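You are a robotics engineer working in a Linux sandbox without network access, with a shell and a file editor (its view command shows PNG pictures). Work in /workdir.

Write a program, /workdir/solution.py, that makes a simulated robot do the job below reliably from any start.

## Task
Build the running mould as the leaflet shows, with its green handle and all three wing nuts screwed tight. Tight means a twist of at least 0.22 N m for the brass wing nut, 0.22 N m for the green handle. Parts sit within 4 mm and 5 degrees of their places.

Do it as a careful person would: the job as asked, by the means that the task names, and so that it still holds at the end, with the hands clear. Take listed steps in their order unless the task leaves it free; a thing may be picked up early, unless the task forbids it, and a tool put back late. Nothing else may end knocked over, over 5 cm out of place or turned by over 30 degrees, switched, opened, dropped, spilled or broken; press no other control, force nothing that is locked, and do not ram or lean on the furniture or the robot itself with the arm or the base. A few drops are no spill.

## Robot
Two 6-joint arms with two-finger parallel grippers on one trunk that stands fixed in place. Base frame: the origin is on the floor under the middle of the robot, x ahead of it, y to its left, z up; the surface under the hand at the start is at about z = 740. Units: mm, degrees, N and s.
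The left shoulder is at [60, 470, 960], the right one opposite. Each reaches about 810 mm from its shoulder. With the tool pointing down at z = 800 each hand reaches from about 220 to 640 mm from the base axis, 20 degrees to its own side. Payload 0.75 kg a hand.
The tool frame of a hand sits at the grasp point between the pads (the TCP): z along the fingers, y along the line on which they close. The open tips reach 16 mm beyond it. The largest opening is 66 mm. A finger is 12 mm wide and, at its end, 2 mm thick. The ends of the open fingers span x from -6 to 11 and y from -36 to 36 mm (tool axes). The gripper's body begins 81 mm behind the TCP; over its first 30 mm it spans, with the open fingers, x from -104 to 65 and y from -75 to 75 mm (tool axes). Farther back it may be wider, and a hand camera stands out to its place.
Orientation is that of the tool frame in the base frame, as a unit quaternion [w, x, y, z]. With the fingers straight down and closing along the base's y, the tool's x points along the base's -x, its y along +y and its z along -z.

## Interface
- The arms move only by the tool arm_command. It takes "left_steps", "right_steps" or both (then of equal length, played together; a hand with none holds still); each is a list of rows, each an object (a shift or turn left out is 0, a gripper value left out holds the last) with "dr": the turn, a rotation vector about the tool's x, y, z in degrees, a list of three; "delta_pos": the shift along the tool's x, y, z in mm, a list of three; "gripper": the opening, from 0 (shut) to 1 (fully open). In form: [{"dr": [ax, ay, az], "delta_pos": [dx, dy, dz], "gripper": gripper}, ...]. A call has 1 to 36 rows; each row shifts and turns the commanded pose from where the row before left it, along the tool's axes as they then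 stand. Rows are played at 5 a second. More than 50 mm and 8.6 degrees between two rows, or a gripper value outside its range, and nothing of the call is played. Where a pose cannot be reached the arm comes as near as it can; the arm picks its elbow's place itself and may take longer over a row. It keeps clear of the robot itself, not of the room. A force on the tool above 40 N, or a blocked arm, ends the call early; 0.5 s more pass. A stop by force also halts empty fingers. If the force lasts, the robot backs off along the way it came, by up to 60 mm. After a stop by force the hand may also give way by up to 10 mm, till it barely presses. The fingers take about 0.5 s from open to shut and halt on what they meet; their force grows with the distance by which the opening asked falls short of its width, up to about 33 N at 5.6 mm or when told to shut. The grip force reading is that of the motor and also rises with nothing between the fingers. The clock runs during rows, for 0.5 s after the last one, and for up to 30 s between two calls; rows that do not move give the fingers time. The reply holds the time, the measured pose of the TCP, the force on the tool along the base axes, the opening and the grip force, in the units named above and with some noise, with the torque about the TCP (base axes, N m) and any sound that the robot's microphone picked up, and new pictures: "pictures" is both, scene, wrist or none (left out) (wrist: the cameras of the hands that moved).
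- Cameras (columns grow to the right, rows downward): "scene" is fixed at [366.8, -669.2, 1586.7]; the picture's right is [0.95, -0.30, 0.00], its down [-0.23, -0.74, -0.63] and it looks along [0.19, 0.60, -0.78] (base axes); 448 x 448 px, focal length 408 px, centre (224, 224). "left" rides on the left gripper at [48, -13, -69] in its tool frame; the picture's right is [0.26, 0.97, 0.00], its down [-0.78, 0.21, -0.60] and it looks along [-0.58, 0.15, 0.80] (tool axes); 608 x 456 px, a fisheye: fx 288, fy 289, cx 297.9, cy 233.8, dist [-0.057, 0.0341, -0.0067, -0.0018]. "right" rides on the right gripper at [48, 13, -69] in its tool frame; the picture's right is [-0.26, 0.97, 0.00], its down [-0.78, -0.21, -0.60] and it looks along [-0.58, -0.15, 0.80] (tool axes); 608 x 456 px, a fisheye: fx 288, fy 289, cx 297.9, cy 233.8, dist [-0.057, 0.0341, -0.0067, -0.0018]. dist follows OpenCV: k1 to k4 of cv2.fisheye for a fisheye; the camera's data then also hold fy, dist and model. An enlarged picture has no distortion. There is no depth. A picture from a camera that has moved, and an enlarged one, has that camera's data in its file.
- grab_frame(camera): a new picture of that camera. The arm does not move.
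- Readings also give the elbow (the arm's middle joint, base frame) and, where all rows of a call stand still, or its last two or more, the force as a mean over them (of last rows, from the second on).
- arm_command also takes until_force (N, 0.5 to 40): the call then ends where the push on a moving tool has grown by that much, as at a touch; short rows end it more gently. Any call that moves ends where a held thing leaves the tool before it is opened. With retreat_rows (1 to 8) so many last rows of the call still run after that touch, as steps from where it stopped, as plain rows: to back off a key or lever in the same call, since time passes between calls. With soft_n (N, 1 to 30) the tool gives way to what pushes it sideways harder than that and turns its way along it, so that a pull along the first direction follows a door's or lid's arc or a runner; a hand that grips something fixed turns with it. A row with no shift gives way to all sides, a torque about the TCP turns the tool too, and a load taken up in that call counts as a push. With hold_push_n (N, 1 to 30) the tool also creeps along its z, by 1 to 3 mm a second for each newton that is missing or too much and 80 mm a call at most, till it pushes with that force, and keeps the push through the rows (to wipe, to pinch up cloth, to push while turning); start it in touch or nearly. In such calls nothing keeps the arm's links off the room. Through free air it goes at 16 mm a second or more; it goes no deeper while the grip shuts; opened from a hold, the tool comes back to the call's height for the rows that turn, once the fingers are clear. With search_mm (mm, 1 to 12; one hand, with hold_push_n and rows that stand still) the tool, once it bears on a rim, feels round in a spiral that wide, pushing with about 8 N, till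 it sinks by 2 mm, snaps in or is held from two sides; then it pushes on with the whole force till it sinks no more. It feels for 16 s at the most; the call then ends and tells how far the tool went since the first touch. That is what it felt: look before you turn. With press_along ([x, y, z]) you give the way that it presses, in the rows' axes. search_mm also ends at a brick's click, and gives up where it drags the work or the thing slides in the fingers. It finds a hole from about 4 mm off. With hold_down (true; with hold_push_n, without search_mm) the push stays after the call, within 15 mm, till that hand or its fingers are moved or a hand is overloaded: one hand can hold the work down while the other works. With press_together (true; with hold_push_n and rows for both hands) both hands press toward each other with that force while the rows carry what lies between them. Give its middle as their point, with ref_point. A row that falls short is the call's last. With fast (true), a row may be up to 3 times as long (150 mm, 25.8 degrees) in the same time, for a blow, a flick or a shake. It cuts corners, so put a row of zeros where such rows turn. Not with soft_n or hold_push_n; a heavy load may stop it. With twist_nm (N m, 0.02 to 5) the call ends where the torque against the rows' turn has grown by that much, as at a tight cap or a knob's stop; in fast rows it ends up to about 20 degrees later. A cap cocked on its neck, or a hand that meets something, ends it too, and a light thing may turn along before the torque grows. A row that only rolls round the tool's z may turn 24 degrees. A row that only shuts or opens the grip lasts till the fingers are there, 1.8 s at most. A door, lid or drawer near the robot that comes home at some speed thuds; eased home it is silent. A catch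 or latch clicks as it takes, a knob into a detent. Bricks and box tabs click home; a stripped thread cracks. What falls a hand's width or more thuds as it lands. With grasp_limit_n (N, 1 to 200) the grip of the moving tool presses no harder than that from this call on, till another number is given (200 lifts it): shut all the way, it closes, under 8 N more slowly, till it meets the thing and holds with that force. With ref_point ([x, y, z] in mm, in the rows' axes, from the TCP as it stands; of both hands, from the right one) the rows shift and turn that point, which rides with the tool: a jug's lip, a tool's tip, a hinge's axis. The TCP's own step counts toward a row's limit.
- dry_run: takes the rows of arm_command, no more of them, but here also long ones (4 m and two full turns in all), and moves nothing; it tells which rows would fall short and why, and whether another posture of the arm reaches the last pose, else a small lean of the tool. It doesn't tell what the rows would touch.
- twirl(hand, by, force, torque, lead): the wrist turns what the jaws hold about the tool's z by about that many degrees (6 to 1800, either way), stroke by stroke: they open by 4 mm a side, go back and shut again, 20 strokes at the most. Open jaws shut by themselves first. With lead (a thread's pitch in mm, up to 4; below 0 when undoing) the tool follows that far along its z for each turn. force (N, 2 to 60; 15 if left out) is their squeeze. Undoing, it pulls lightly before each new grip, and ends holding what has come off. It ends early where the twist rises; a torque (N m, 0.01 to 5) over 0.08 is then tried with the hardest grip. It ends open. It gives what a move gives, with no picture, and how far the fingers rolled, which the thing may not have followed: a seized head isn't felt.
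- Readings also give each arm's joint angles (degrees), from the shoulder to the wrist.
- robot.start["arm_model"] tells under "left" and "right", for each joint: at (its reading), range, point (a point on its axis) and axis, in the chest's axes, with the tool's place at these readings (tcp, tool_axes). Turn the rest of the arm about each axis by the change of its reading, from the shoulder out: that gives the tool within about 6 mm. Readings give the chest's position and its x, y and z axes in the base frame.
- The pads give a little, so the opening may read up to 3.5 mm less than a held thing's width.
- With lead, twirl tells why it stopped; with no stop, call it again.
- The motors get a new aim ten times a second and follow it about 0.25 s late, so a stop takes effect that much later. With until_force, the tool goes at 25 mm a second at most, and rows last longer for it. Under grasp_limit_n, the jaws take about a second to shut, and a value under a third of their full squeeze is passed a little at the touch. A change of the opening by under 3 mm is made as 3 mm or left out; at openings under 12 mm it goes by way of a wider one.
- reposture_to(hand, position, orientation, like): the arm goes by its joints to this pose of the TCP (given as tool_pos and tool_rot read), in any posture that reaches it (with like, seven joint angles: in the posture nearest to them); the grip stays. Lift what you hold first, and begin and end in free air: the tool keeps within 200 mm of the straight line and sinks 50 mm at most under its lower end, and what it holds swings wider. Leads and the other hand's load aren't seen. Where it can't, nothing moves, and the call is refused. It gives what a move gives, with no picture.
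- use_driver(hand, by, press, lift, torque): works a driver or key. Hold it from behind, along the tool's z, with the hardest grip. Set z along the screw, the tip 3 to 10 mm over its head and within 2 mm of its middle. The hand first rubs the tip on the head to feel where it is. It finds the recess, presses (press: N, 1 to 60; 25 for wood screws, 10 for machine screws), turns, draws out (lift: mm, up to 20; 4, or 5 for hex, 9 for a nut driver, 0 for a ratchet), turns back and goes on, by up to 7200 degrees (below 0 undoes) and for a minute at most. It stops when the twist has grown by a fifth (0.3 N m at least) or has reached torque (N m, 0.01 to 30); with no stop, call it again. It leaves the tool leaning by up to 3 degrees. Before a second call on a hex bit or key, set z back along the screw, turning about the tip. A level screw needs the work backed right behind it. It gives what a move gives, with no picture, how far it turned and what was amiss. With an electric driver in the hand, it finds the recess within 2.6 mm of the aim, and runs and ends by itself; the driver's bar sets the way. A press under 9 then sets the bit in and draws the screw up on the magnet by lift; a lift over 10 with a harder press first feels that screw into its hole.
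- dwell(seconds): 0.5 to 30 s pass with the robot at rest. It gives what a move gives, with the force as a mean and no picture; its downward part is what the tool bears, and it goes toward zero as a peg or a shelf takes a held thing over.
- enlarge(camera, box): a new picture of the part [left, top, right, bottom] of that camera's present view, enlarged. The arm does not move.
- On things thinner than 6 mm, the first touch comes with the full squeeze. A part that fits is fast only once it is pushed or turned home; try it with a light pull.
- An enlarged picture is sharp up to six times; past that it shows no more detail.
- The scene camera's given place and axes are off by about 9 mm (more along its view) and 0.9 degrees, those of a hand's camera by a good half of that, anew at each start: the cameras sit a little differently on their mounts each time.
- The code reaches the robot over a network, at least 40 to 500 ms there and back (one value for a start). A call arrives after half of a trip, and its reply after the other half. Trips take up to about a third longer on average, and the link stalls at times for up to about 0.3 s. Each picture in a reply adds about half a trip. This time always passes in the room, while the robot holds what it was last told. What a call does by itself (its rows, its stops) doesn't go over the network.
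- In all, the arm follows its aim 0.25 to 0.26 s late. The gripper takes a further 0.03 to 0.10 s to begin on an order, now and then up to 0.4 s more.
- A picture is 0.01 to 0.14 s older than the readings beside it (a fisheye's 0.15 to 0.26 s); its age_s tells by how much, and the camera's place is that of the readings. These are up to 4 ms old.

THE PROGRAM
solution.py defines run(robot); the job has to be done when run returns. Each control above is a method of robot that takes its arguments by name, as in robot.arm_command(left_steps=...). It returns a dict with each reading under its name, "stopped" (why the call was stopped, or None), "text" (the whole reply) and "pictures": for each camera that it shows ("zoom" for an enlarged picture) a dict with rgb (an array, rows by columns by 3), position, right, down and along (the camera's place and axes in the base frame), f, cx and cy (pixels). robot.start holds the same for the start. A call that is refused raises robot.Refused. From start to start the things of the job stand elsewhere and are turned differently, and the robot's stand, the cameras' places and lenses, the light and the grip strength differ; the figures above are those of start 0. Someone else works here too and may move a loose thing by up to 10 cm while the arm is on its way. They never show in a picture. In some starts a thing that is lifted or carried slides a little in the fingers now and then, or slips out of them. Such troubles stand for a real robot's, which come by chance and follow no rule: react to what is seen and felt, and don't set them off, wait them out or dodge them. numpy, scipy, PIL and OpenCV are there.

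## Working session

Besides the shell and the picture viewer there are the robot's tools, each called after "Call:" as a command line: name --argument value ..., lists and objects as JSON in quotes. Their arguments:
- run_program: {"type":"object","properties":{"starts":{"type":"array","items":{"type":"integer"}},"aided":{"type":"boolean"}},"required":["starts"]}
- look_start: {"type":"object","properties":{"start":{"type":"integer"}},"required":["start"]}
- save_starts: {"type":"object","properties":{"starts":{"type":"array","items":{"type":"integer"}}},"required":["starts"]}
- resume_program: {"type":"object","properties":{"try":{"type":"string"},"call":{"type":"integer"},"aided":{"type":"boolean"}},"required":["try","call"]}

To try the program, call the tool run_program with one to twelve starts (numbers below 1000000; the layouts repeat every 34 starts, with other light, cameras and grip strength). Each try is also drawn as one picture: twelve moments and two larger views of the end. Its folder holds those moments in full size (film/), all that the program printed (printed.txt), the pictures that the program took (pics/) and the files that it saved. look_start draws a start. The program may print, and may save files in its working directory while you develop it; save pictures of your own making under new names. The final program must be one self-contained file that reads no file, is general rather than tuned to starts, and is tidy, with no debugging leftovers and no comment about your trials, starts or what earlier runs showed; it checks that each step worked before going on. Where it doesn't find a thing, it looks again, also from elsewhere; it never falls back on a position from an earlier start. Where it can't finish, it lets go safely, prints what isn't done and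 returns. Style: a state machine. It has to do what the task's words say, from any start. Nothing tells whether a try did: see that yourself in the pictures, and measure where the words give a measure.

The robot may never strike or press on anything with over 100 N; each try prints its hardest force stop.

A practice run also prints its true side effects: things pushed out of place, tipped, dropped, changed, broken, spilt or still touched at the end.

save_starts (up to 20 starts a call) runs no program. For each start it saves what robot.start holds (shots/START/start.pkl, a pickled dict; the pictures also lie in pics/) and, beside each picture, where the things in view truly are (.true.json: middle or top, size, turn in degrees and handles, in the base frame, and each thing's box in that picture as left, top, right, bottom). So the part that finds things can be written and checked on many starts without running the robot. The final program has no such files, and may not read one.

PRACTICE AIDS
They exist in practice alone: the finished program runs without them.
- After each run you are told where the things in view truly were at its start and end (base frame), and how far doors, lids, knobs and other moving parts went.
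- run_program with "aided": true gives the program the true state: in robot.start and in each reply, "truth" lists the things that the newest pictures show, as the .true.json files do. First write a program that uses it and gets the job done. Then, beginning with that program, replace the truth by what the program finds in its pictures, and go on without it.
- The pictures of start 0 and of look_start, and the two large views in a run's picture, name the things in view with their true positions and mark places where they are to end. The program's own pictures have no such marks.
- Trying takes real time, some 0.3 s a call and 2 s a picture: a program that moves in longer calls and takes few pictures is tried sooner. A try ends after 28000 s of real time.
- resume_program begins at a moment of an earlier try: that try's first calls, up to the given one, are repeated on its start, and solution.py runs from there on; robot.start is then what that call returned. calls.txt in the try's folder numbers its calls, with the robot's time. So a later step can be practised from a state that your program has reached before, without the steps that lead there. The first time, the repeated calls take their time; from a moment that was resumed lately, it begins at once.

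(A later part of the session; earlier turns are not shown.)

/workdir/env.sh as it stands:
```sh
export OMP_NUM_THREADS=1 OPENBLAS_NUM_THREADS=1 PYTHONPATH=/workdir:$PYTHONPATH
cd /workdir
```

```bash
. /workdir/env.sh; cd /workdir; cat src/p8*.py
```

```text
# ---------------------------------------------------------------- handling the parts

SEEN = 0.36
NEAR = 14.0
DRAG = 8.0


class Lost(Setback):
    """A part is not where it was taken to be."""

    def __init__(self, body, why):
        super().__init__(f'the {body.name} {why}')
        self.body = body


class Stuck(Setback):
    """No hand can get at a part."""

    def __init__(self, body):
        super().__init__(f'there is no free way to move the {body.name}')
        self.body = body


def levelled(T, z):
    return pose(rz(azimuth(T[:3, 0])), [T[0, 3], T[1, 3], z])


def best_fit(views, body, known, starts, loose, reaches=(8, 4, 2)):
    """Fits the body from each of these poses, leaves it at the best and returns its score."""
    twins = [body.at(T) for T in starts]
    scores = [refine(views, twin, known, reaches, loose) for twin in twins]
    best = int(np.argmax(np.array(scores) + 0.01 * (np.arange(len(scores)) == 0)))
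    body.T = twins[best].T
    return scores[best]


class Handler(Rig):
    """Looks for the parts, picks them up, passes them on and puts them down."""

    def glance(self, arm):
        """A picture from the arm at rest; it also tells how the load sits in the fingers."""
        self.play(arm, [arm.aim])
        view = self.view(arm)
        if arm.load:
            self.inspect(arm, view)
        return view

    def inspect(self, arm, view):
        body, tool = arm.load, arm.tool(view.q)
        if arm.width < 0.5 * arm.grasp.width:
            arm.load = None
            raise Lost(body, 'has slipped out of the fingers')
        loose, known = slack([3, 1, 3], [2, 6, 2], tool[:3, :3], tool[:3, 3] - body.centre), self.others(body)
        seeming, slides = shifted(arm.hold, arm.illusion), [pose(None, by * X) for by in (0, -3, 3)]
        score = best_fit([view], body, known, [tool @ slide @ seeming for slide in slides], loose)
        if score < 0.85 * arm.sureness:
            slides = [pose(ry(tip), x * X + z * Z) for tip, x, z in itertools.product((0, -9, 9), (0, -6, 6), (0, -4, 4))]
            score = best_fit([view], body, known, [body.T] + [tool @ slide @ seeming for slide in slides], loose)
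        trace(self, 'inspect', body.name, f'{score:.2f}', difference(inv(tool) @ body.T, seeming), arm.width, arm.illusion)
        arm.hold, arm.sureness = shifted(inv(tool) @ body.T, -arm.illusion), score
        arm.grasp, body.T = arm.grasp.at(inv(arm.hold)), tool @ arm.hold

    def confirm(self, view, body):
        """Fits a part that lies on the bench to a new picture."""
        before, known = body.T, self.others(body)
        score = refine([view], body, known)
        if score < 0.55:
            shifts = [shifted(before, by) for by in circle(4, 6)] + [shifted(before, by) for by in circle(9, 10)]
            score = best_fit([view], body, known, [body.T] + shifts, None)
        trace(self, 'confirm', body.name, f'{score:.2f}', difference(body.T, before))
        if score < SEEN:
            body.T = before
            raise Lost(body, 'is not where it was')

    def vantage(self, arm, body, distance, taken=()):
        """A posture from which the arm's camera sees a body well, and not as these views do."""
        cameras = []
        for bearing, height, roll in itertools.product(range(0, 360, 30), (45, 60, 80), range(0, 360, 30)):
            back = rz(bearing) @ ry(-height) @ X
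            if all(angle_between(back, view.centre - body.centre) > 30 for view in taken):
                cameras.append(frame(-back, rz(roll) @ X, body.centre + distance * back) @ pose(rx(-12)))
        cameras = np.array(cameras)
        tools = cameras @ inv(arm.eye())
        postures = arm.postures(tools)
        cost = strain(arm, tools) + np.nan_to_num(np.abs(postures - arm.q) @ [1, 1, 1, 0.5, 0.5, 0.3]) / 150
        points, found = apply(body.T, probes(body.name)[0][:40]), []
        for index in np.argsort(cost)[:min(40, np.isfinite(cost).sum())]:
            if self.clearance(arm, postures[index]) > 25:
                seen = View(arm.picture, cameras[index], [arm.hand(tools[index], whole=False)]).sees(points, self.others(body)).mean()
                found.append((cost[index] + 4 * (1 - seen), postures[index]))
        return min(found, key=lambda f: f[0], default=(np.inf, None))

    def look_round(self, body, count, distance):
        """Pictures of a body's place from several sides, taken by empty hands."""
        views = []
        for _ in range(count):
            options = [(*self.vantage(arm, body, distance, views), arm) for arm in self.arms if not arm.load]
            cost, goal, arm = min(options, key=lambda option: option[0], default=(np.inf, None, None))
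            if np.isfinite(cost):
                self.go(arm, goal)
                views.append(self.glance(arm))
        return views

    def review(self, views, bodies):
        """Fits these bodies to new views, and searches them for those that are not where they were; returns the missing."""
        doubts, missing = {}, []
        for body in bodies:
            twin, known = body.at(body.T), self.others(body)
            near = nearest_views(views, twin, known, 6) if body.base is None else []
            score = refine(near, twin, known) if near else 1.0
            body.T = twin.T if score > SEEN else body.T
            if score < 0.55:
                doubts[body] = score
        for body, score in list(doubts.items()):
            known = self.others(*doubts, *(other for other in self.bodies if other.base is body))
            found = find(views, body.name, LEAFLET_AREA if body.name == 'leaflet' else WORK_AREA, self.bench, known)
            trace(self, 'doubt', body.name, score, *[x for f in found for x in (f.score, difference(f.T, body.T))])
            if found and found[0].score > score:
                body.T = found[0].T
            elif score < SEEN:
                missing.append(body)
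            del doubts[body]
        return missing

    def park(self, arm):
        self.go(arm, PARK)

    def reach(self, arm, T):
        """Takes the tool to a pose by a free way; the other arm makes room."""
        self.park(self.other(arm))
        self.go(arm, self.posture(arm, T))

    def place(self, arm, T, within=1.2, speed=60.0):
        self.line(arm, T, speed)
        return self.settle(arm, T, within, 3)

    def withdraw(self, arm, T):
        """Takes the tool straight away to a pose, or upwards as best it can."""
        if np.isfinite(arm.postures(T)).all():
            self.line(arm, T)
        else:
            self.follow(arm, [arm.raised(arm.q, RISE)], 0.2)

    def back_off(self, arm):
        """Takes a hand away from what it is near: a load upwards, empty fingers by the freest way."""
        def freedom(way):
            postures = arm.postures(np.array([shifted(arm.tool(), by * way) for by in (8, 20, 35)]))
            return sum(self.clearance(arm, q) if np.isfinite(q).all() else -FAR for q in postures)

        if arm.push:
            arm.push = 0.0
            self.line(arm, shifted(arm.tool(), 12 * Z), 20)
        for _ in range(3):
            if self.clearance(arm, arm.q) < 15:
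                way = Z if arm.load else max((Z, -way_in(arm.tool()), -arm.tool()[:3, 2]), key=freedom)
                self.withdraw(arm, shifted(arm.tool(), 35 * way))

    def press(self, arm, T, force):
        """Brings shut fingertips down on what they touch at T, and keeps them pressed on it."""
        self.place(arm, shifted(T, 10 * Z), 2.5)
        self.line(arm, shifted(T, -Z), 20)
        way, aims = np.sign(self.posture(arm, shifted(T, -9 * Z)) - arm.q), []
        for arm.push in np.linspace(0, force, 6):
            aims.append(arm.aim_for(arm.q, way))
        self.play(arm, aims + aims[-1:])
        trace(self, 'pressing', difference(arm.tool(), T)[:3], angle_between(T[:3, 2], -Z))
        if arm.tool()[2, 3] < T[2, 3] - 6:
            raise Setback('the fingertips have missed what they were to press on')

    def take(self, arm, body, grasp):
        """Closes the fingers on a part that they stand round."""
        self.grip(arm, 0)
        if not -6 < arm.width - grasp.width < 4:
            width = arm.width
            self.grip(arm, grasp.opening)
            raise Lost(body, f'was not gripped as meant: the fingers closed to {width:.0f} mm')
        seen, meant = inv(arm.tool()) @ body.T, inv(grasp.T)
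        tip = rvec(seen[:3, :3] @ meant[:3, :3].T)[1]
        slide = apply(seen @ grasp.T, np.zeros(3)) * [1, 0, 1]
        arm.load, arm.hold, arm.sureness, arm.illusion = body, pose(ry(tip), slide) @ meant, 0.55, np.zeros(3)
        arm.grasp = grasp.at(inv(arm.hold))

    def gauge(self, arm):
        """Learns how far the camera misjudges a narrow load, while that still stands where it is known to be."""
        known = arm.hold
        self.glance(arm)
        arm.illusion = (arm.hold @ inv(known))[:3, 3] * [1, 0, 1]
        arm.hold = shifted(arm.hold, -arm.illusion)

    def pick(self, arm, body, grasp):
        self.grip(arm, grasp.opening)
        self.reach(arm, backed(body.T @ grasp.T, RISE))
        self.confirm(self.glance(arm), body)
        self.place(arm, backed(body.T @ grasp.T, NEAR))
        self.confirm(self.glance(arm), body)
        self.failures[body, grasp] += 1
        self.line(arm, body.T @ grasp.T, 30)
        if self.settle(arm, body.T @ grasp.T, 0.8, 3) > 4:
            raise Lost(body, 'could not be reached: the fingers met something')
        self.take(arm, body, grasp)
        self.failures[body, grasp] -= 1
        if body.name == 'stock':
            self.gauge(arm)
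        self.withdraw(arm, shifted(arm.tool(), RISE * Z))
        self.glance(arm)

    def let_go(self, arm, aloft=False):
        self.grip(arm, arm.grasp.opening)
        arm.load = None
        self.withdraw(arm, backed(arm.tool(), RISE, aloft))

    def put(self, arm, T):
        body = arm.load
        self.reach(arm, shifted(T, RISE * Z) @ inv(arm.hold))
        self.glance(arm)
        self.place(arm, shifted(T, 6 * Z) @ inv(arm.hold))
        self.line(arm, shifted(T, -Z) @ inv(arm.hold), 15)
        self.let_go(arm)
        body.T = T
        self.confirm(self.glance(arm), body)

    def unload(self, arm, anyhow):
        """Puts a load down where it can be taken again; if need be, lets go of it as it is held, just above the bench."""
        body = arm.load
        steps = Plan(self, body, [body.T], np.inf, aside=True).steps
        if len(steps) == 1:
            return self.put(arm, steps[0].T)
        poses, costs = set_downs(self, body, [body.T[:3, :3]])
        tools = poses @ inv(arm.hold)
        tools = shifted(tools, max(0, 3 - lowest(arm.hand(tools[0], arm.grasp.opening))) * Z)
        for T in tools[np.argsort(costs + strain(arm, tools))[:300 * anyhow]]:
            if tightness(arm, T, arm.grasp.opening, self.others(body)) < 1:
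                return self.put(arm, T @ arm.hold)

    def hand_over(self, giver, T, taker, grasp):
        body, views = giver.load, []
        self.reach(giver, T @ inv(giver.hold))
        self.glance(giver)
        self.grip(taker, grasp.opening)
        self.go(taker, self.posture(taker, backed(body.T @ grasp.T, RISE, True)))
        for back, slides in ((RISE, itertools.product((0, -6, 6), (0, -5, 5, -10, 10))), (NEAR, [(0, 0)])):
            self.place(taker, backed(body.T @ grasp.T, back, True))
            views.append(self.glance(taker))
            before, starts = body.T, [giver.tool() @ shifted(giver.hold, [x, 0, z]) for x, z in slides]
            score = best_fit(views, body, self.others(body), starts, slack(3, 4))
            trace(self, 'taker sees', score, difference(inv(giver.tool()) @ body.T, giver.hold))
            giver.hold = inv(giver.tool()) @ (body.T if score > SEEN else before)
        self.failures[body, grasp] += 1
        self.place(taker, body.T @ grasp.T, 1.0, 30)
        self.take(taker, body, grasp)
        self.failures[body, grasp] -= 1
        self.let_go(giver, True)
        self.glance(taker)

    def slide(self, body):
        """Lays shut fingertips on a part that no grasp gets at, and slides it along the bench."""
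        way = best_slide(self, body)
        if not way:
            raise Stuck(body)
        (arm, T, by), before = way, body.centre
        trace(self, 'slide', body.name, arm.name, by, angle_between(T[:3, 2], -Z))
        self.reach(arm, shifted(T, RISE * Z))
        self.confirm(self.glance(arm), body)
        self.grip(arm, 0)
        self.failures[body] += 1
        self.press(arm, shifted(T, body.centre - before), DRAG)
        self.line(arm, shifted(arm.tool(), by), 40)
        trace(self, 'slid', difference(arm.tool(), shifted(T, by))[:3])
        body.T = shifted(body.T, by)
        self.back_off(arm)
        self.grip(arm, OPEN)
        if self.review(self.look_round(body, 2, 200 + body.shape.radius), [body]) or norm(body.centre - before) < 15:
            raise Lost(body, 'has not slid as meant')

    def bring(self, body, goals, costs=0.0, ghosts=(), aside=False):
        """Moves a part till a hand holds it ready for the last step of its plan; returns that step."""
        for _ in range(10):
            steps = Plan(self, body, goals, costs, ghosts, aside).steps
            trace(self, body.name, show(steps))
            if not steps and any(arm.load is body for arm in self.arms):
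                raise Stuck(body)
            if not steps:
                self.slide(body)
                continue
            step = steps[0]
            if len(steps) == 1:
                return step
            if step.kind == START:
                body.T = step.T
                self.pick(step.arm, body, step.grasp)
            elif step.kind == DOWN:
                self.put(step.arm, step.T)
            else:
                self.hand_over(step.arm, step.T, steps[1].arm, steps[1].grasp)
        raise Setback(f'the {body.name} does not get to its place')
```

```bash
. /workdir/env.sh; cd /workdir; cat src/p9_*.py
```

```text
# ---------------------------------------------------------------- building the mould

FEELERS = np.vstack([np.zeros((2, 3)), circle(0.9, 5)[[0, 2, 4, 1, 3]], circle(1.7, 5)[[1, 3, 0, 2, 4]], circle(2.5, 4)[[1, 3, 0, 2]]])
SWINGS = (0, 0, 1, -1, 0, 2, -2, 1, -1, 0, 3, -3, 0, 0, 0, 0)
RIDGE = np.mgrid[-9:10:18, 60:151:10, 73:74].reshape(3, -1).T
Gate = collections.namedtuple('Gate', 'height points lean', defaults=[np.zeros(3)])


def gates(state, flipped):
    """The heights above its seat at which these points of a part may catch, and the way to lean it past."""
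    far = (-89 if flipped else 89) * X
    return {State.STOCK: [Gate(61, [[0, 0, 18]]), Gate(21.5, [[0, 25, 18]])],
            State.TEMPLATE: [Gate(32.7, [[0, 132, 70]]), Gate(14, [[0, 20, 56]], -X), Gate(8.9, [[0, 0, 70]])],
            State.LOW_BRACE: [Gate(30.7, [far]), Gate(19, [-far])], State.HIGH_BRACE: [Gate(19, [far, -far])]}[state]


def feelers(gate, pivot):
    """Small moves with which a part feels its way past a gate; it swings about the pivot once that sits on a stud."""
    points = np.array(gate.points)
    if pivot is None:
        return [shifted(turned(np.eye(4), rz(0.4 * swing), points.mean(0)), off) for off, swing in zip(FEELERS, SWINGS)]
    return [shifted(turned(np.eye(4), rz(np.degrees(swing / norm((points[0] - pivot)[:2]))), pivot), (1 + index % 3) * gate.lean)
            for index, swing in enumerate(SWINGS[:12])]


class Builder(Handler):
    """Puts the parts on the slipper's studs."""

    @property
    def slipper(self):
        return self.named('slipper')[0]

    def stud(self, name):
        return apply(levelled(self.named(STUDS[name].part)[0].T, BENCH), STUDS[name].top)

    def seats(self, state):
        """Where the part of a step belongs, as the mould now stands."""
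        part, stud, nominal = PLACES[state]
        if part == 'template':
            return levelled(self.named('stock')[0].T, BENCH)[None]
        if part == 'brace':
            return brace_seats(self.stud(stud), self.stud('stock'), BENCH + nominal[0, 2, 3])
        if part in SCREWS:
            return seats(self.stud(stud)[:2], BENCH + nominal[0, 2, 3], ANY_WAY)
        return levelled(self.slipper.T, BENCH) @ nominal

    def mount(self, body, T):
        body.T = T
        body.mount(self.slipper)

    def track(self, views):
        """Fits the slipper and what is mounted on it to new pictures, if these show enough of it."""
        slipper, before = self.slipper, levelled(self.slipper.T, BENCH)
        riders = {body: body.seat for body in self.bodies if body.base is slipper}
        loose = {body: slack([0.4, 0.4, 0.2], [0.2, 0.2, 1], pivot=body.T[:3, 3] - body.centre) for body in riders}
        loose[slipper] = slack([4, 4, 0.3], [0.2, 0.2, 3])

        def reset(T):
            slipper.T = T
            for body, seat in riders.items():
                body.seat = seat

        def attempt(T):
            reset(T)
            scores = np.array(list(fit(views, loose, self.others(*loose)).values()))
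            return scores.prod(1).sum() / (scores[:, 1].sum() + 5), scores[:, 1].sum()

        score, count = attempt(before)
        if count < 40:
            trace(self, 'track: too little', count)
            return reset(before)
        if score < 0.5:
            starts = [shifted(turned(before, rz(yaw), views[0].centre), by) for yaw in (0, -3, 3) for by in [0, *circle(5, 6)]]
            score, count = attempt(max(starts, key=attempt))
        if score < SEEN:
            reset(before)
            raise Lost(slipper, 'is not where it was')
        swinging = [body for body in self.named('stock') + self.named('template') if body in riders]
        if swinging and max(view.sees(apply(swinging[-1].T, RIDGE), self.bodies).mean() for view in views) > 0.4:
            riders.update({body: seats(CENTRE_STUD, 0, [np.clip(azimuth(swinging[-1].seat[:3, 0]), -2, 2)])[0] for body in swinging})
        trace(self, 'track', score, int(count), difference(slipper.T, before)[[0, 1, 2, 5]], *[f'stock yaw {azimuth(s[:3, 0]):.2f}' for b, s in riders.items() if b.name == 'stock'])
        reset(slipper.T)

    def watch(self, arm, quiet=False):
        self.quiet = quiet
        view = self.glance(arm)
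        self.track([view])
        self.quiet = False
        return view

    def height(self, body, T, points):
        """How far the highest of these points of a body lies above its place at T."""
        return (apply(body.T, points) - apply(T, points))[:, 2].max()

    def feed(self, arm, goal, points, floor, step=2.5):
        """Lowers the load in short steps till these points of it are down to floor above their goal.

        It ends early where the load stands on something. Returns the height that is left.
        """
        stalls, left = 0, self.height(arm.load, goal(), points)
        while left > floor and stalls < 2:
            down = 3.5 if stalls else np.clip((left - floor) / 1.5, 2.5, step)
            self.follow(arm, [self.posture(arm, shifted(goal(), (left - down) * Z) @ inv(arm.hold))], 0.1)
            self.watch(arm, True)
            before, left = left, self.height(arm.load, goal(), points)
            stalls = stalls + 1 if before - left < 1 else 0
            trace(self, 'feed', *(apply(inv(goal()) @ arm.load.T, points) - points).round(1), f'tip {rvec(arm.hold)[1]:.1f}')
        return left

    def lower(self, arm, state, way):
        """Lets the load down over its studs, this way round. The template starts aside, so that its plate misses the stock."""
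        body, passes, met = arm.load, gates(state, way), np.zeros((0, 3))
        first, aside = passes[0].height, 4.0 * (state is State.TEMPLATE)

        def seat():
            return self.seats(state)[way]

        def above(height, off=0.0):
            return seat() @ pose(None, [off, 0, height]) @ inv(arm.hold)

        self.reach(arm, seat() @ pose(None, OVERHEAD[body.name]) @ inv(arm.hold))
        self.watch(arm)
        if aside:
            self.line(arm, above(OVERHEAD[body.name][2], aside))
            self.feed(arm, lambda: seat() @ pose(None, aside * X), passes[0].points, first + 14, 10)
        self.place(arm, above(first + 8), speed=30)
        self.watch(arm)
        for gate in passes:
            moves, met = feelers(gate, met[0] if len(met) else None), np.vstack([met, gate.points])
            self.feed(arm, lambda: seat() @ moves[0], met, gate.height + 5, 5)
            for move in moves:
                if self.feed(arm, lambda: seat() @ move, met, gate.height - 4) < gate.height - 3:
                    break
                self.line(arm, above(gate.height + 3), 20)
                self.watch(arm)
            else:
                raise Setback(f'the {body.name} does not go over its studs')
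        if self.feed(arm, seat, met, -3, 4) > 2.5:
            raise Setback(f'the {body.name} does not go home')
        self.let_go(arm)
        self.mount(body, seat())
        self.watch(arm)


# ---------------------------------------------------------------- screwing

PITCH, ROLL, WIDE = 1.25, 160.0, 56.0
SEATED, HOLD = 0.07, 14.0
Twist = collections.namedtuple('Twist', 'behind deeper opening sweep torque')
TWISTS = dict(nut=Twist(80, 2, 22, 105, 0.38), handle=Twist(0, 0, 0, 70, 0.3))


class Screwer(Builder):
    """Turns the handle and the wing nuts on; the other hand holds the mould down for the last twist."""

    def upright(self, arm, point, roll):
        """A pose for the load upright at a point, with the wrist rolled about so far clockwise."""
        outward = (point - arm.shoulder) * [1, 1, 0]
        T = frame(-Z, np.cross(Z, outward), point) @ pose(rz(roll)) @ arm.hold
        return pose(levelled(T, 0)[:3, :3], point)

    def roll(self, arm, by, rate=100.0, **options):
        """Turns only the wrist, clockwise by so many degrees, at so many a second."""
        count = max(int(np.ceil(abs(by) / rate * 5)), 1)
        aims = [arm.aim + np.eye(6)[5] * arm.side * by * share for share in np.linspace(0, 1, count + 1)[1:]]
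        return self.play(arm, aims + aims[-1:], **options)

    def turn(self, arm, by, rate, torque):
        """Rolls the wrist till the twist has grown by so much; tells whether it has."""
        try:
            self.roll(arm, by, rate, twist_nm=torque)
        except Stopped as stop:
            if 'torque' not in str(stop):
                raise
            return True
        return False

    def on_stud(self, body, stud):
        return pose(levelled(body.T, 0)[:3, :3], [*self.stud(stud)[:2], body.T[2, 3]])

    def start_thread(self, arm, stud):
        """Sets the load on a stud, turns it till its thread has taken, and opens the fingers."""
        body, foot = arm.load, np.zeros((1, 3))

        def at(height, roll, off=0):
            return self.upright(arm, self.stud(stud) + off + height * Z, roll)

        def wind(height, first, last, off):
            rolls = np.linspace(first, last, 17)[1:]
            self.follow(arm, [self.posture(arm, at(height, roll, off) @ inv(arm.hold)) for roll in rolls], relax=False)
            self.watch(arm)

        self.reach(arm, at(25, -ROLL) @ inv(arm.hold))
        self.watch(arm)
        for off in FEELERS[1:]:
            self.place(arm, at(5, -ROLL, off) @ inv(arm.hold), 1.0, 30)
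            self.watch(arm)
            rest = self.feed(arm, lambda: at(0, -ROLL, off), foot, -4)
            wind(rest - 3.5, -ROLL, ROLL, off)
            sunk = self.height(body, at(0, ROLL), foot)
            trace(self, 'thread', rest, sunk, arm.q[5], arm.width)
            if sunk < -1.7:
                self.grip(arm, WIDE)
                arm.load = None
                return self.mount(body, self.on_stud(body, stud))
            wind(1, ROLL, -ROLL, off)
        raise Setback(f'the thread of the {body.name} does not take')

    def sight(self, arm, body, stud):
        """Sees how far a screw on its stud has turned and sunk."""
        view = self.watch(arm)
        starts = [self.on_stud(body, stud) @ pose(rz(yaw)) for yaw in range(0, 180, 20 if body.name == 'nut' else 180)]
        before = body.T
        score = best_fit([view], body, self.others(body), starts, slack([0.5, 0.5, 1.5], [0.5, 0.5, 15]))
        trace(self, 'sight', body.name, score, 'height', body.T[2, 3] - self.stud(stud)[2], 'yaw', azimuth(body.seat[:3, 0]), difference(body.T, before)[[0, 1, 2, 5]])
        if score < SEEN:
            body.mount(None)
            raise Lost(body, 'is not on its stud')
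        self.mount(body, self.on_stud(body, stud))

    def stances(self, arm, body, stud, behind, sweep):
        """Tool poses round a screw with the fingers so far behind its wings, from which the wrist can sweep on."""
        T = self.on_stud(body, stud)
        tools = np.array([T @ pose(rz(behind + yaw)) @ GRASPS[body.name][0].T for yaw in range(0, 360, 180 if body.name == 'nut' else 15)])
        rolls = arm.side * arm.postures(tools)[:, 5]
        return [tools[i] for i in np.argsort(rolls) if -ROLL - 6 < rolls[i] < ROLL + 6 - sweep]

    def hover(self, arm, body, stud, T):
        """Brings the open fingers above a tool pose at a screw."""
        self.back_off(arm)
        self.grip(arm, WIDE)
        self.reach(arm, shifted(T, RISE * Z))

    def straddle(self, arm, body, stud, T):
        """Stands the open fingers round a screw in this pose, corrected by a look at the screw."""
        stance = inv(body.T) @ T

        def tool():
            options = [body.T @ pose(rz(yaw)) @ stance for yaw in (0, 180)]
            return min(options, key=lambda option: gap(option, T)[1])

        if arm.tool()[2, 3] > T[2, 3] + 15:
            self.sight(arm, body, stud)
            self.line(arm, tool(), 35)
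        else:
            self.roll(arm, arm.side * (self.posture(arm, T)[5] - arm.q[5]))
        self.sight(arm, body, stud)
        if self.settle(arm, tool(), 0.9, 4) > 4:
            raise Setback(f'the fingers do not get round the {body.name}')

    def run_down(self, body, stud, seat):
        """Turns a screw down by strokes of the wrist, till it meets its seat at this height."""
        arm = min(self.arms, key=lambda arm: upright_strain(arm, body.centre[None] + 15 * Z)[0] + ramp(norm(arm.tool()[:3, 3] - body.centre), 50, 100))
        for _ in range(18):
            stances = self.stances(arm, body, stud, 0, 140)
            if not stances:
                raise Lost(self.slipper, 'is out of reach')
            if arm.adrift or gap(arm.tool(), stances[0])[0] > 10:
                self.hover(arm, body, stud, stances[0])
            self.straddle(arm, body, stud, stances[0])
            self.grip(arm, 0)
            start, left = arm.side * arm.q[5], body.T[2, 3] - seat
            stopped = self.turn(arm, ROLL - start, 100 if left > 2.2 else 45, SEATED)
            rolled = arm.side * arm.q[5] - start
            trace(self, 'stroke', left, start, rolled, stopped, arm.twist, arm.width)
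            self.mount(body, shifted(body.T @ pose(rz(-rolled)), -rolled / 360 * PITCH * Z))
            self.grip(arm, WIDE)
            if stopped and body.T[2, 3] < seat + 1.2:
                return self.back_off(arm)
        raise Setback(f'the {body.name} does not come down on its seat')

    def prop(self, state, worker, postures):
        """The cost and the pose with which the other hand best holds the mould, clear of the worker's postures."""
        arm, tools, best = self.other(worker), levelled(self.slipper.T, BENCH) @ props(state), (np.inf, None)
        for cost, T in sorted(zip(strain(arm, tools, True), tools), key=lambda option: option[0]):
            for back in (0, RISE):
                above = backed(shifted(T, 12 * Z), back, True)
                q, hand = arm.postures(above), [arm.hand(above, 0)]
                free = room(arm, q, hand, self.bodies) if cost < best[0] and np.isfinite(q).all() else 0
                apart = min(arm_gap(arm, q, hand, worker, posture) for posture in postures) if free > 4 else 0
                cost += ramp(free, 11, 4) + ramp(apart, 40, 15) if apart > 15 else np.inf
            best = min(best, (cost, T), key=lambda option: option[0])
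        return best

    def hold_down(self, arm, T):
        self.grip(arm, 0)
        self.go(arm, self.posture(arm, backed(shifted(T, 12 * Z), RISE, True)))
        self.press(arm, T, HOLD)

    def team(self, state, body):
        """The cost, the arm and the pose for the last twist of a screw, and the pose in which the other hand holds the mould."""
        twist, stud, options = TWISTS[body.name], PLACES[state].stud, []
        for arm in self.arms:
            for T in self.stances(arm, body, stud, twist.behind, twist.sweep)[::1 if body.name == 'nut' else 4]:
                swept = arm.postures(np.array([T @ pose(rz(roll)) for roll in np.linspace(0, twist.sweep, 4)] + [shifted(T, RISE * Z)]))
                cost = upright_strain(arm, T[None, :3, 3])[0]
                if np.isfinite(swept).all() and all(cost + 0.5 < option[0] for option in options):
                    holding, prop = self.prop(state, arm, swept)
                    options.append((cost + holding, arm, shifted(T, -twist.deeper * Z), prop))
        return min(options, key=lambda option: option[0], default=(np.inf, None, None, None))

    def tighten(self, state, body):
        """Twists a seated screw tight: the handle in the grip, a nut by the sides of its wings. Tells whether it is."""
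        twist, stud, (cost, arm, T, prop) = TWISTS[body.name], PLACES[state].stud, self.team(state, body)
        if not np.isfinite(cost):
            raise Setback('no hand can hold the mould')
        self.hover(arm, body, stud, T)
        self.hold_down(self.other(arm), prop)
        self.straddle(arm, body, stud, T)
        self.grip(arm, twist.opening)
        start = arm.q[5]
        tight = self.turn(arm, twist.sweep, 20, twist.torque)
        trace(self, 'twist', tight, arm.side * (arm.q[5] - start), arm.twist, arm.width)
        self.grip(arm, WIDE)
        self.sight(arm, body, stud)
        self.back_off(arm)
        self.back_off(self.other(arm))
        return tight
```

```bash
. /workdir/env.sh; cd /workdir; cat src/p9z*.py; cat src/dev1.py src/go.py mk.py fresh.sh ed.py sv.py lib.py
```

```text
# ---------------------------------------------------------------- the job

THINGS = dict(leaflet=1, stock=1, slipper=1, brace=2, template=1, rest=1, handle=1, nut=3)
PATIENCE, AWKWARD = 8, 4.5


class Job(Screwer):
    """The state machine: a state for each step of the leaflet, and one that deals with setbacks."""

    def __init__(self, robot):
        super().__init__(robot)
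        self.site = self.trouble = None
        self.parts, self.finished, self.setbacks = {}, set(), collections.Counter()

    def run(self):
        handlers = {State.SURVEY: self.look_about, State.PREPARE: self.prepare, State.SLIPPER: self.set_slipper,
                    State.CHECK: self.check, State.RECOVER: self.recover, State.GIVE_UP: self.give_up}
        handlers.update({state: functools.partial(self.screw_on if place.part in SCREWS else self.put_on, state)
                         for state, place in PLACES.items() if place.stud})
        state = self.pending()
        while state is not State.DONE:
            try:
                trace(self, '==', state.name)
                state = handlers[state]()
            except Exception as trouble:
                print(f'{state.name}: {trouble}')
                trace(self, blame(trouble))
                self.trouble = trouble
                self.setbacks[self.pending()] += 1
                if state is State.GIVE_UP:
                    return
                state = State.RECOVER if self.setbacks[self.pending()] < PATIENCE else State.GIVE_UP

    def pending(self):
        return next(state for state in State if state not in self.finished)

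    def finish(self, state):
        self.finished.add(state)
        return self.pending()

    def part(self, state):
        """The part for a step: of like parts, the one in a hand, or else by the shortest ways."""
        if state in self.parts and self.parts[state].base:
            return self.parts[state]
        name = PLACES[state].part
        steps = [s for s, place in PLACES.items() if place.part == name and not (s in self.parts and self.parts[s].base)]
        loose, held = [body for body in self.named(name) if not body.base], [arm.load for arm in self.arms]

        def cost(order):
            ways = [norm(body.centre - (self.site @ PLACES[s].seats[0])[:3, 3]) ** 2 for s, body in zip(steps, order)]
            return order[0] not in held, sum(ways)

        self.parts.update(zip(steps, min(itertools.permutations(loose), key=cost)))
        return self.parts[state]

    def look_about(self):
        """Calibrates the arms and finds all things; what is missing is sought again from other postures."""
        self.bodies, views = [], self.survey(10.0 * bool(self.setbacks))
        if not calibrate(self.arms, views):
            raise Setback('the pictures of the bench do not agree')
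        self.bench = bench_outline(views)
        for again in (False, True):
            for name, count in THINGS.items():
                if len(self.named(name)) < count:
                    self.bodies += find(views, name, LEAFLET_AREA if name == 'leaflet' else WORK_AREA, self.bench, self.bodies,
                                        count - len(self.named(name)))
            missing = [name for name, count in THINGS.items() if len(self.named(name)) < count]
            trace(self, *[f'{b.name[:4]} {b.score:.2f}' for b in self.bodies], missing)
            if missing and not again:
                views += self.survey(10.0)
        if set(missing) - {'leaflet'}:
            raise Setback(f'not found: {", ".join(missing)}')
        return self.finish(State.SURVEY)

    def prepare(self):
        """Chooses where to build, and clears that site."""
        if self.site is None:
            self.site = self.best_site()
            trace(self, 'site', self.site[:2, 3], azimuth(self.site[:3, 0]), gap(self.site, self.slipper.T))
        self.make_room(False)
        return self.finish(State.PREPARE)

    def best_site(self):
        """The site that does best in a rehearsal, of those that look about as good at first sight."""
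        options = []
        for site, rough in zip(*sites(self, self.slipper)):
            if all(rough + 16 < cost for cost, _ in options):
                options.append((rough + self.rehearse(site), site))
                trace(self, 'site?', site[:2, 3], azimuth(site[:3, 0]), rough, options[-1][0] - rough)
        return min(options, key=lambda option: option[0])[1]

    def rehearse(self, site):
        """What it would cost to bring the large parts to a site and to tighten the screws there."""
        stage, cost, mould = copy.copy(self), 0.0, ghosts(site)
        fixtures = [body for body in self.bodies if body.name not in GRASPS]
        gone = [body for body in self.others(*fixtures) if min(separation(body, ghost) for ghost in mould[:2]) < ELBOW_ROOM]
        for index, (state, place) in enumerate(PLACES.items()):
            if place.part in SCREWS:
                stage.bodies, screw = fixtures + mould[:index + 1], mould[index]
                cost += min(2 * max(stage.team(state, screw.at(screw.T @ pose(rz(yaw))))[0] for yaw in (0, 60, 120)), 2 * DEAD_END)
            elif place.part != 'brace':
                body = self.named(place.part)[0]
                cost += min(Plan(self, body, site @ place.seats, 0.0, mould[:index], gone=gone).total, DEAD_END)
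                gone.append(body)
        return cost

    def make_room(self, foresee):
        """Puts aside the parts that lie on the site and, with foresight, those that the mould would bar the way to."""
        self.reserved = ghosts(self.site)
        states = [state for state, place in PLACES.items() if place.stud and state not in self.finished]
        for state in states * 2:
            body, standing = self.part(state), ghosts(self.site, state)
            task, held = (body, self.site @ PLACES[state].seats, 0.0, standing), any(arm.load is body for arm in self.arms)
            if body.base:
                continue
            if foresee and not held and not self.failures[body] and picking_cost(self, body, self.others(body)) > AWKWARD and best_slide(self, body):
                self.slide(body)
            move = held or min(separation(body, ghost) for ghost in standing[:2]) < ELBOW_ROOM - 6
            if foresee and not move:
                gone = [self.part(earlier) for earlier in states[:states.index(state)]]
                move = Plan(self, *task, aside=True).total + 0.7 < min(Plan(self, *task, gone=gone).total, DEAD_END)
            if move:
                self.put_aside(*task)

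    def put_aside(self, body, goals, costs, standing):
        step = self.bring(body, goals, costs, standing, True)
        self.put(step.arm, step.T)

    def set_slipper(self):
        if (np.array(gap(self.site, self.slipper.T)) > (12, 5)).any():
            step = self.bring(self.slipper, [self.site])
            self.put(step.arm, step.T)
        self.site = levelled(self.slipper.T, BENCH)
        self.make_room(True)
        return self.finish(State.SLIPPER)

    def put_on(self, state):
        body = self.part(state)
        if not body.base:
            step = self.bring(body, self.seats(state))
            self.lower(step.arm, state, int(np.argmin([gap(seat, step.T)[1] for seat in self.seats(state)])))
        return self.finish(state)

    def screw_on(self, state):
        body, stud = self.part(state), PLACES[state].stud
        if not body.base:
            self.start_thread(self.bring(body, self.seats(state)).arm, stud)
        self.run_down(body, stud, self.seats(state)[0, 2, 3])
        if not self.tighten(state, body):
            raise Setback(f'the {body.name} is not tight yet')
        return self.finish(state)

    def check(self):
        """Looks the mould over from several sides and takes the hands away."""
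        views = self.look_round(self.slipper.at(self.slipper.T @ pose(None, 50 * Y)), 3, 280)
        self.track(views)
        for state, body in self.parts.items():
            twin = body.at(body.T)
            score = refine(views, twin, self.others(body), loose=slack(2, 2))
            trace(self, state.name, score, difference(twin.T, body.T))
            if score < SEEN or norm(twin.centre - body.centre) > 4:
                print(f'The {state.name.lower().replace("_", " ")} was not seen in its place at the end.')
        for arm in self.arms:
            self.park(arm)
        print('All steps are done.')
        return State.DONE

    def free_hands(self, anyhow):
        for arm in self.arms:
            if arm.load and arm.width < 0.5 * arm.grasp.width:
                arm.load = None
            if not arm.load and not arm.push and self.clearance(arm, arm.q) < 15:
                self.grip(arm, arm.width + 16)
        for arm in sorted(self.arms, key=lambda arm: bool(arm.load)):
            self.back_off(arm)
        for arm in self.arms:
            if arm.load:
                self.unload(arm, anyhow)

    def recover(self):
        """Frees the hands and looks again where everything is."""
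        count, lost = self.setbacks[self.pending()], getattr(self.trouble, 'body', None)
        self.free_hands(count > 2)
        if State.SURVEY in self.finished:
            views, loose = self.survey(10.0 * (count > 1)), self.others(*(arm.load for arm in self.arms))
            if lost in loose:
                views += self.look_round(lost, 3, 200 + lost.shape.radius)
            if lost in self.review(views, loose):
                raise Lost(lost, 'is nowhere to be seen')
        return self.pending()

    def give_up(self):
        """Says what is not done, puts down what is held and takes the hands away."""
        print('Not done:', ', '.join(state.name.lower().replace('_', ' ') for state in PLACES if state not in self.finished))
        try:
            self.free_hands(True)
        finally:
            for arm in self.arms:
                self.park(arm)
        return State.DONE


def run(robot):
    Job(robot).run()
import pickle, time, io, base64, zlib
np.set_printoptions(precision=2,suppress=True,linewidth=170)
class _P(pickle.Pickler):
    def persistent_id(s,o):
        if isinstance(o,type) and globals().get(o.__name__) is o and o.__module__==Arm.__module__: return ('g',o.__name__)
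        if isinstance(o,Log): return ('robot',0)
        if isinstance(o,(View,Exception)): return ('view',0)
        if isinstance(o,np.ndarray) and o.ndim==3 and o.dtype==np.uint8: return ('img',o.shape)
        if isinstance(o,Shape):
            for k,v in SHAPES.items():
                if v is o: return ('shape',k)
class _U(pickle.Unpickler):
    def persistent_load(s,p): return Exception if p[1] in ('Lost','Stuck') else globals()[p[1]] if p[0]=='g' else s.robot if p[0]=='robot' else None if p[0]=='view' else np.broadcast_to(np.uint8(0),p[1]) if p[0]=='img' else SHAPES[p[1]]
def freeze(o):
    f=io.BytesIO(); _P(f).dump(o); return zlib.compress(f.getvalue())
def thaw(b,robot):
    u=_U(io.BytesIO(zlib.decompress(b))); u.robot=robot; return u.load()
class Log:
    def __init__(s,robot,n=0):
        s.r=robot; s.n=n; s.Refused=robot.Refused; s.start=robot.start; s.rig=None; s.add('start',{},robot.start,None)
    def add(s,name,kw,r,state):
        d={k:v for k,v in r.items() if k not in('pictures','text')}; d['_before']=state
        d['text']=r.get('text')
        d['pictures']={c:{k:(v if k!='rgb' else cv2.imencode('.png',v)[1]) for k,v in p.items()} for c,p in (r.get('pictures') or {}).items()}
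        with open('log.pkl','ab') as f: pickle.dump((s.n,name,kw,d),f)
        s.n+=1; s.last=r
    def __getattr__(s,name):
        def f(**kw):
            state=freeze(s.rig) if s.rig else None
            r=getattr(s.r,name)(**kw); s.add(name,kw,r,state)
            for a in s.rig.arms if s.rig else []:
                if a.name+'_steps' in kw or kw.get('hand')==a.name: a.was=(a.aim,a.sent,bool(r.get('stopped')))
            return r
        return f
def restore(robot,cls=None):
    robot=Log(robot,CALL); rig=thaw(base64.b64decode(STATE),robot); robot.rig=rig
    if cls: rig.__class__=cls
    for a in rig.arms:
        a.read(robot.start); a.push=getattr(a,'push',0.0); a.illusion=getattr(a,'illusion',np.zeros(3)); rig.failures=getattr(rig,'failures',collections.Counter())
        if not hasattr(a,'sent'): a.told(a.aim); a.adrift=True
        elif a.adrift and hasattr(a,'was'): a.aim,a.sent,a.adrift=a.was
    return rig
def say(rig,*a):
    with open('trace.txt','a') as f: print(f'[{rig.robot.n-1}]',*a,file=f)
def finish(rig): rig.robot.dwell(seconds=0.5)
def trace(rig,*a):
    if 'last' in getattr(rig.robot,'__dict__',{}) and not getattr(rig,'quiet',0): say(rig,*[f'{x:.2f}' if isinstance(x,float) else x for x in a])
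def show(steps): return ' '.join(f"{s.arm.name[0]}{'SGDA'[s.kind]}({s.T[0,3]:.0f},{s.T[1,3]:.0f}|t{angle_between((s.T@s.grasp.T)[:3,2],-Z):.0f})" for s in steps)
def blame(e):
    import traceback
    tb=traceback.extract_tb(e.__traceback__)
    s=type(e).__name__+' '+'>'.join(f'{f.name}:{f.lineno}' for f in tb[1:])
    if not isinstance(e,Setback): print(s); raise e
    return s+' : '+str(e)
PATIENCE=3
def run(robot):
    if 'CALL' in globals():
        rig=restore(robot,Job)
        for k,v in dict(site=None,trouble=None,parts={},finished={State.SURVEY},setbacks=collections.Counter()).items(): rig.__dict__.setdefault(k,v)
    else:
        robot=Log(robot); rig=Job(robot); robot.rig=rig
    rig.run(); finish(rig)
"""python mk.py exp.py RUN CALL : builds solution.py that resumes with the state after that call"""
from lib import *
exp,run,call=sys.argv[1],sys.argv[2],int(sys.argv[3])
L=dv.load(run,False)
nxt=[d for d in L if d['_n']==call+1 and d.get('_before')]
if nxt: st=nxt[0]['_before']
if nxt and int(run[:3])<25 and call!=70:
    rig=thaw(st,Log.__new__(Log)); base=[r for r in RUNS if r.split('_')[1]==run.split('_')[1]][0]
    for a,e in zip(rig.arms,pickle.load(open(f'runs/{base}/cal.pkl','rb'))[0]): a.errors=e
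    st=freeze(rig)
if call==70 or not nxt:
    assert call==70
    rig=rig_of(run)
    st=freeze(rig)
src=''.join(open(f).read() for f in sorted(glob.glob('src/p[1-9]*.py')))+open('src/dev1.py').read()
open('solution.py','w').write(src+f'CALL={call}\nSTATE={base64.b64encode(st)!r}\n'+''.join(open(f).read() for f in exp.split(',')))
print(len(st),'bytes of state')
cd /workdir; cat src/p[1-9]*.py src/dev1.py src/go.py > solution.py
def sub(f,*pairs):
    f='/workdir/src/'+f if '/' not in f else f
    import glob; f=glob.glob(f+'*')[0] if not f.endswith('.py') else f
    s=open(f).read()
    for a,b in zip(pairs[::2],pairs[1::2]):
        assert s.count(a)==1,(f,a,s.count(a)); s=s.replace(a,b)
    open(f,'w').write(s)
def between(f,a,b,new):
    import glob; f=glob.glob('/workdir/src/'+f+'*')[0]
    s=open(f).read(); i=s.index(a); j=s.index(b,i) if b else len(s); open(f,'w').write(s[:i]+new+s[j:])
"""python sv.py RUN n1 n2 ... : draws the views of these calls with the state that followed"""
from lib import *
run=sys.argv[1]; L=dv.load(run); ims=[]; ns=[int(n) for n in sys.argv[2:] if n[0]!='-']; raw='-r' in sys.argv
for n in ns:
    v,rig=view_at(L,n)
    later=[d for d in L if d['_n']==n+1]
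    if later: rig=thaw(later[0]['_before'],None)
    for a in rig.arms:
        if a.load: a.load.T=a.tool(v.q if a.name==v.arm.name else None)@a.hold
    im=draw(v,[] if raw else [b for b in rig.bodies if b.name!='leaflet'],k=2)
    if v.lens is not None and '-f' not in sys.argv: im=im[150:850,250:950]
    ims.append(cv2.resize(im,(700,int(700*im.shape[0]/im.shape[1])),interpolation=cv2.INTER_AREA))
dv.save('tmp/a.png',ims,2 if len(ims)<5 else 3,1.0 if len(ims)<5 else 0.72,ns)
import sys,pickle,glob,json,time
sys.path.insert(0,'/workdir')
import dv
for f in sorted(glob.glob('/workdir/src/p[1-9]*.py')): exec(compile(open(f).read(),f,'exec'))
def draw(v,bodies,col=(255,255,0),k=2,hide=None):
    im=cv2.resize(dv.bright(v.rgb),None,fx=k,fy=k,interpolation=cv2.INTER_CUBIC)
    for b in bodies:
        i,sh,e=edge_points(v,b,hide or bodies,5/k)
        for u in (v.project(apply(b.T,e[:,0]+sh[:,None]*(e[:,1]-e[:,0])))+0.5)*k-0.5: cv2.circle(im,tuple((u*8).round().astype(int)),4,col,-1,cv2.LINE_AA,3)
    return im
def survey_of(run):
    L=dv.load(run); arms={h:Arm(h,L[0]) for h in('left','right')}; E,VT=pickle.load(open(f'/workdir/runs/{run}/cal.pkl','rb'))
    for a,e in zip(arms.values(),E): a.errors=e
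    V=[]
    for d,(h,q,T) in zip([d for d in L if d['_name']=='grab_frame'],VT):
        a=arms[h]; v=View(d['pictures'][h],T,[a.hand(T@inv(a.eye()),66,False)]); v.arm,v.q,v.width=a,q,66; V.append(v)
    return list(arms.values()),V,L
NAMES={'mould slipper':'slipper','mould stock':'stock','zinc template':'template','red brace':'brace','green handle':'handle','brass wing nut':'nut','template rest':'rest','leaflet':'leaflet'}
def truth_of(L):
    out=[]
    for d in L:
        for t in d.get('truth') or []:
            if not any(t['name']==o['name'] and norm(np.subtract(t['centre'],o['centre']))<8 for o in out): out.append(t)
    return out
RUNS=sorted(r.split('/')[-1] for r in glob.glob('/workdir/runs/009_*')+glob.glob('/workdir/runs/010_*')+glob.glob('/workdir/runs/017_*')+glob.glob('/workdir/runs/018_*'))
RUNS.sort(key=lambda r:int(r.split('start')[1]))
exec(open('/workdir/src/dev1.py').read())
def state_at(L,n):
    """the rig as it was before call n"""
    return thaw([d for d in L if d['_n']==n][0]['_before'],None)
def view_at(L,n):
    d=[d for d in L if d['_n']==n][0]; rig=thaw(d['_before'],None); h=d['_kw']['camera']; arm=[a for a in rig.arms if a.name==h][0]
    if 'left_tool_pos' in d: arm.read(d)
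    if d['_name']=='grab_frame':
        p=d['pictures'][h]; q=arm.q; v=View(p,arm.camera(q),[arm.hand(arm.tool(q),whole=False),rig.other(arm).hand()])
    else:
        p=d['pictures']['zoom']; q=arm.q; v=View(p,arm.camera(q)@inv(arm.chain(q)[2]@arm.mount)@picture_pose(p),[arm.hand(arm.tool(q),whole=False),rig.other(arm).hand()])
    v.arm,v.q,v.width=arm,q,arm.width
    return v,rig
def rig_of(run):
    import os
    f=f'/workdir/tmp/rig_{run}.pkl'
    if not os.path.exists(f):
        A,V,L=survey_of(run); rig=Builder.__new__(Builder); rig.robot=Log.__new__(Log); rig.arms=A; rig.random=np.random.default_rng(0)
        rig.bodies=[Body(n,SHAPES[n],T) for n,T in pickle.load(open(f'/workdir/tmp/det_{run}.pkl','rb'))]
        rig.bench=bench_outline(V); rig.reserved=[]
        for a in A: a.read(L[70]); a.told(a.aim_for(a.q)); a.adrift=True
        open(f,'wb').write(freeze(rig))
    rig=thaw(open(f,'rb').read(),Log.__new__(Log)); rig.failures=collections.Counter()
    return rig
```

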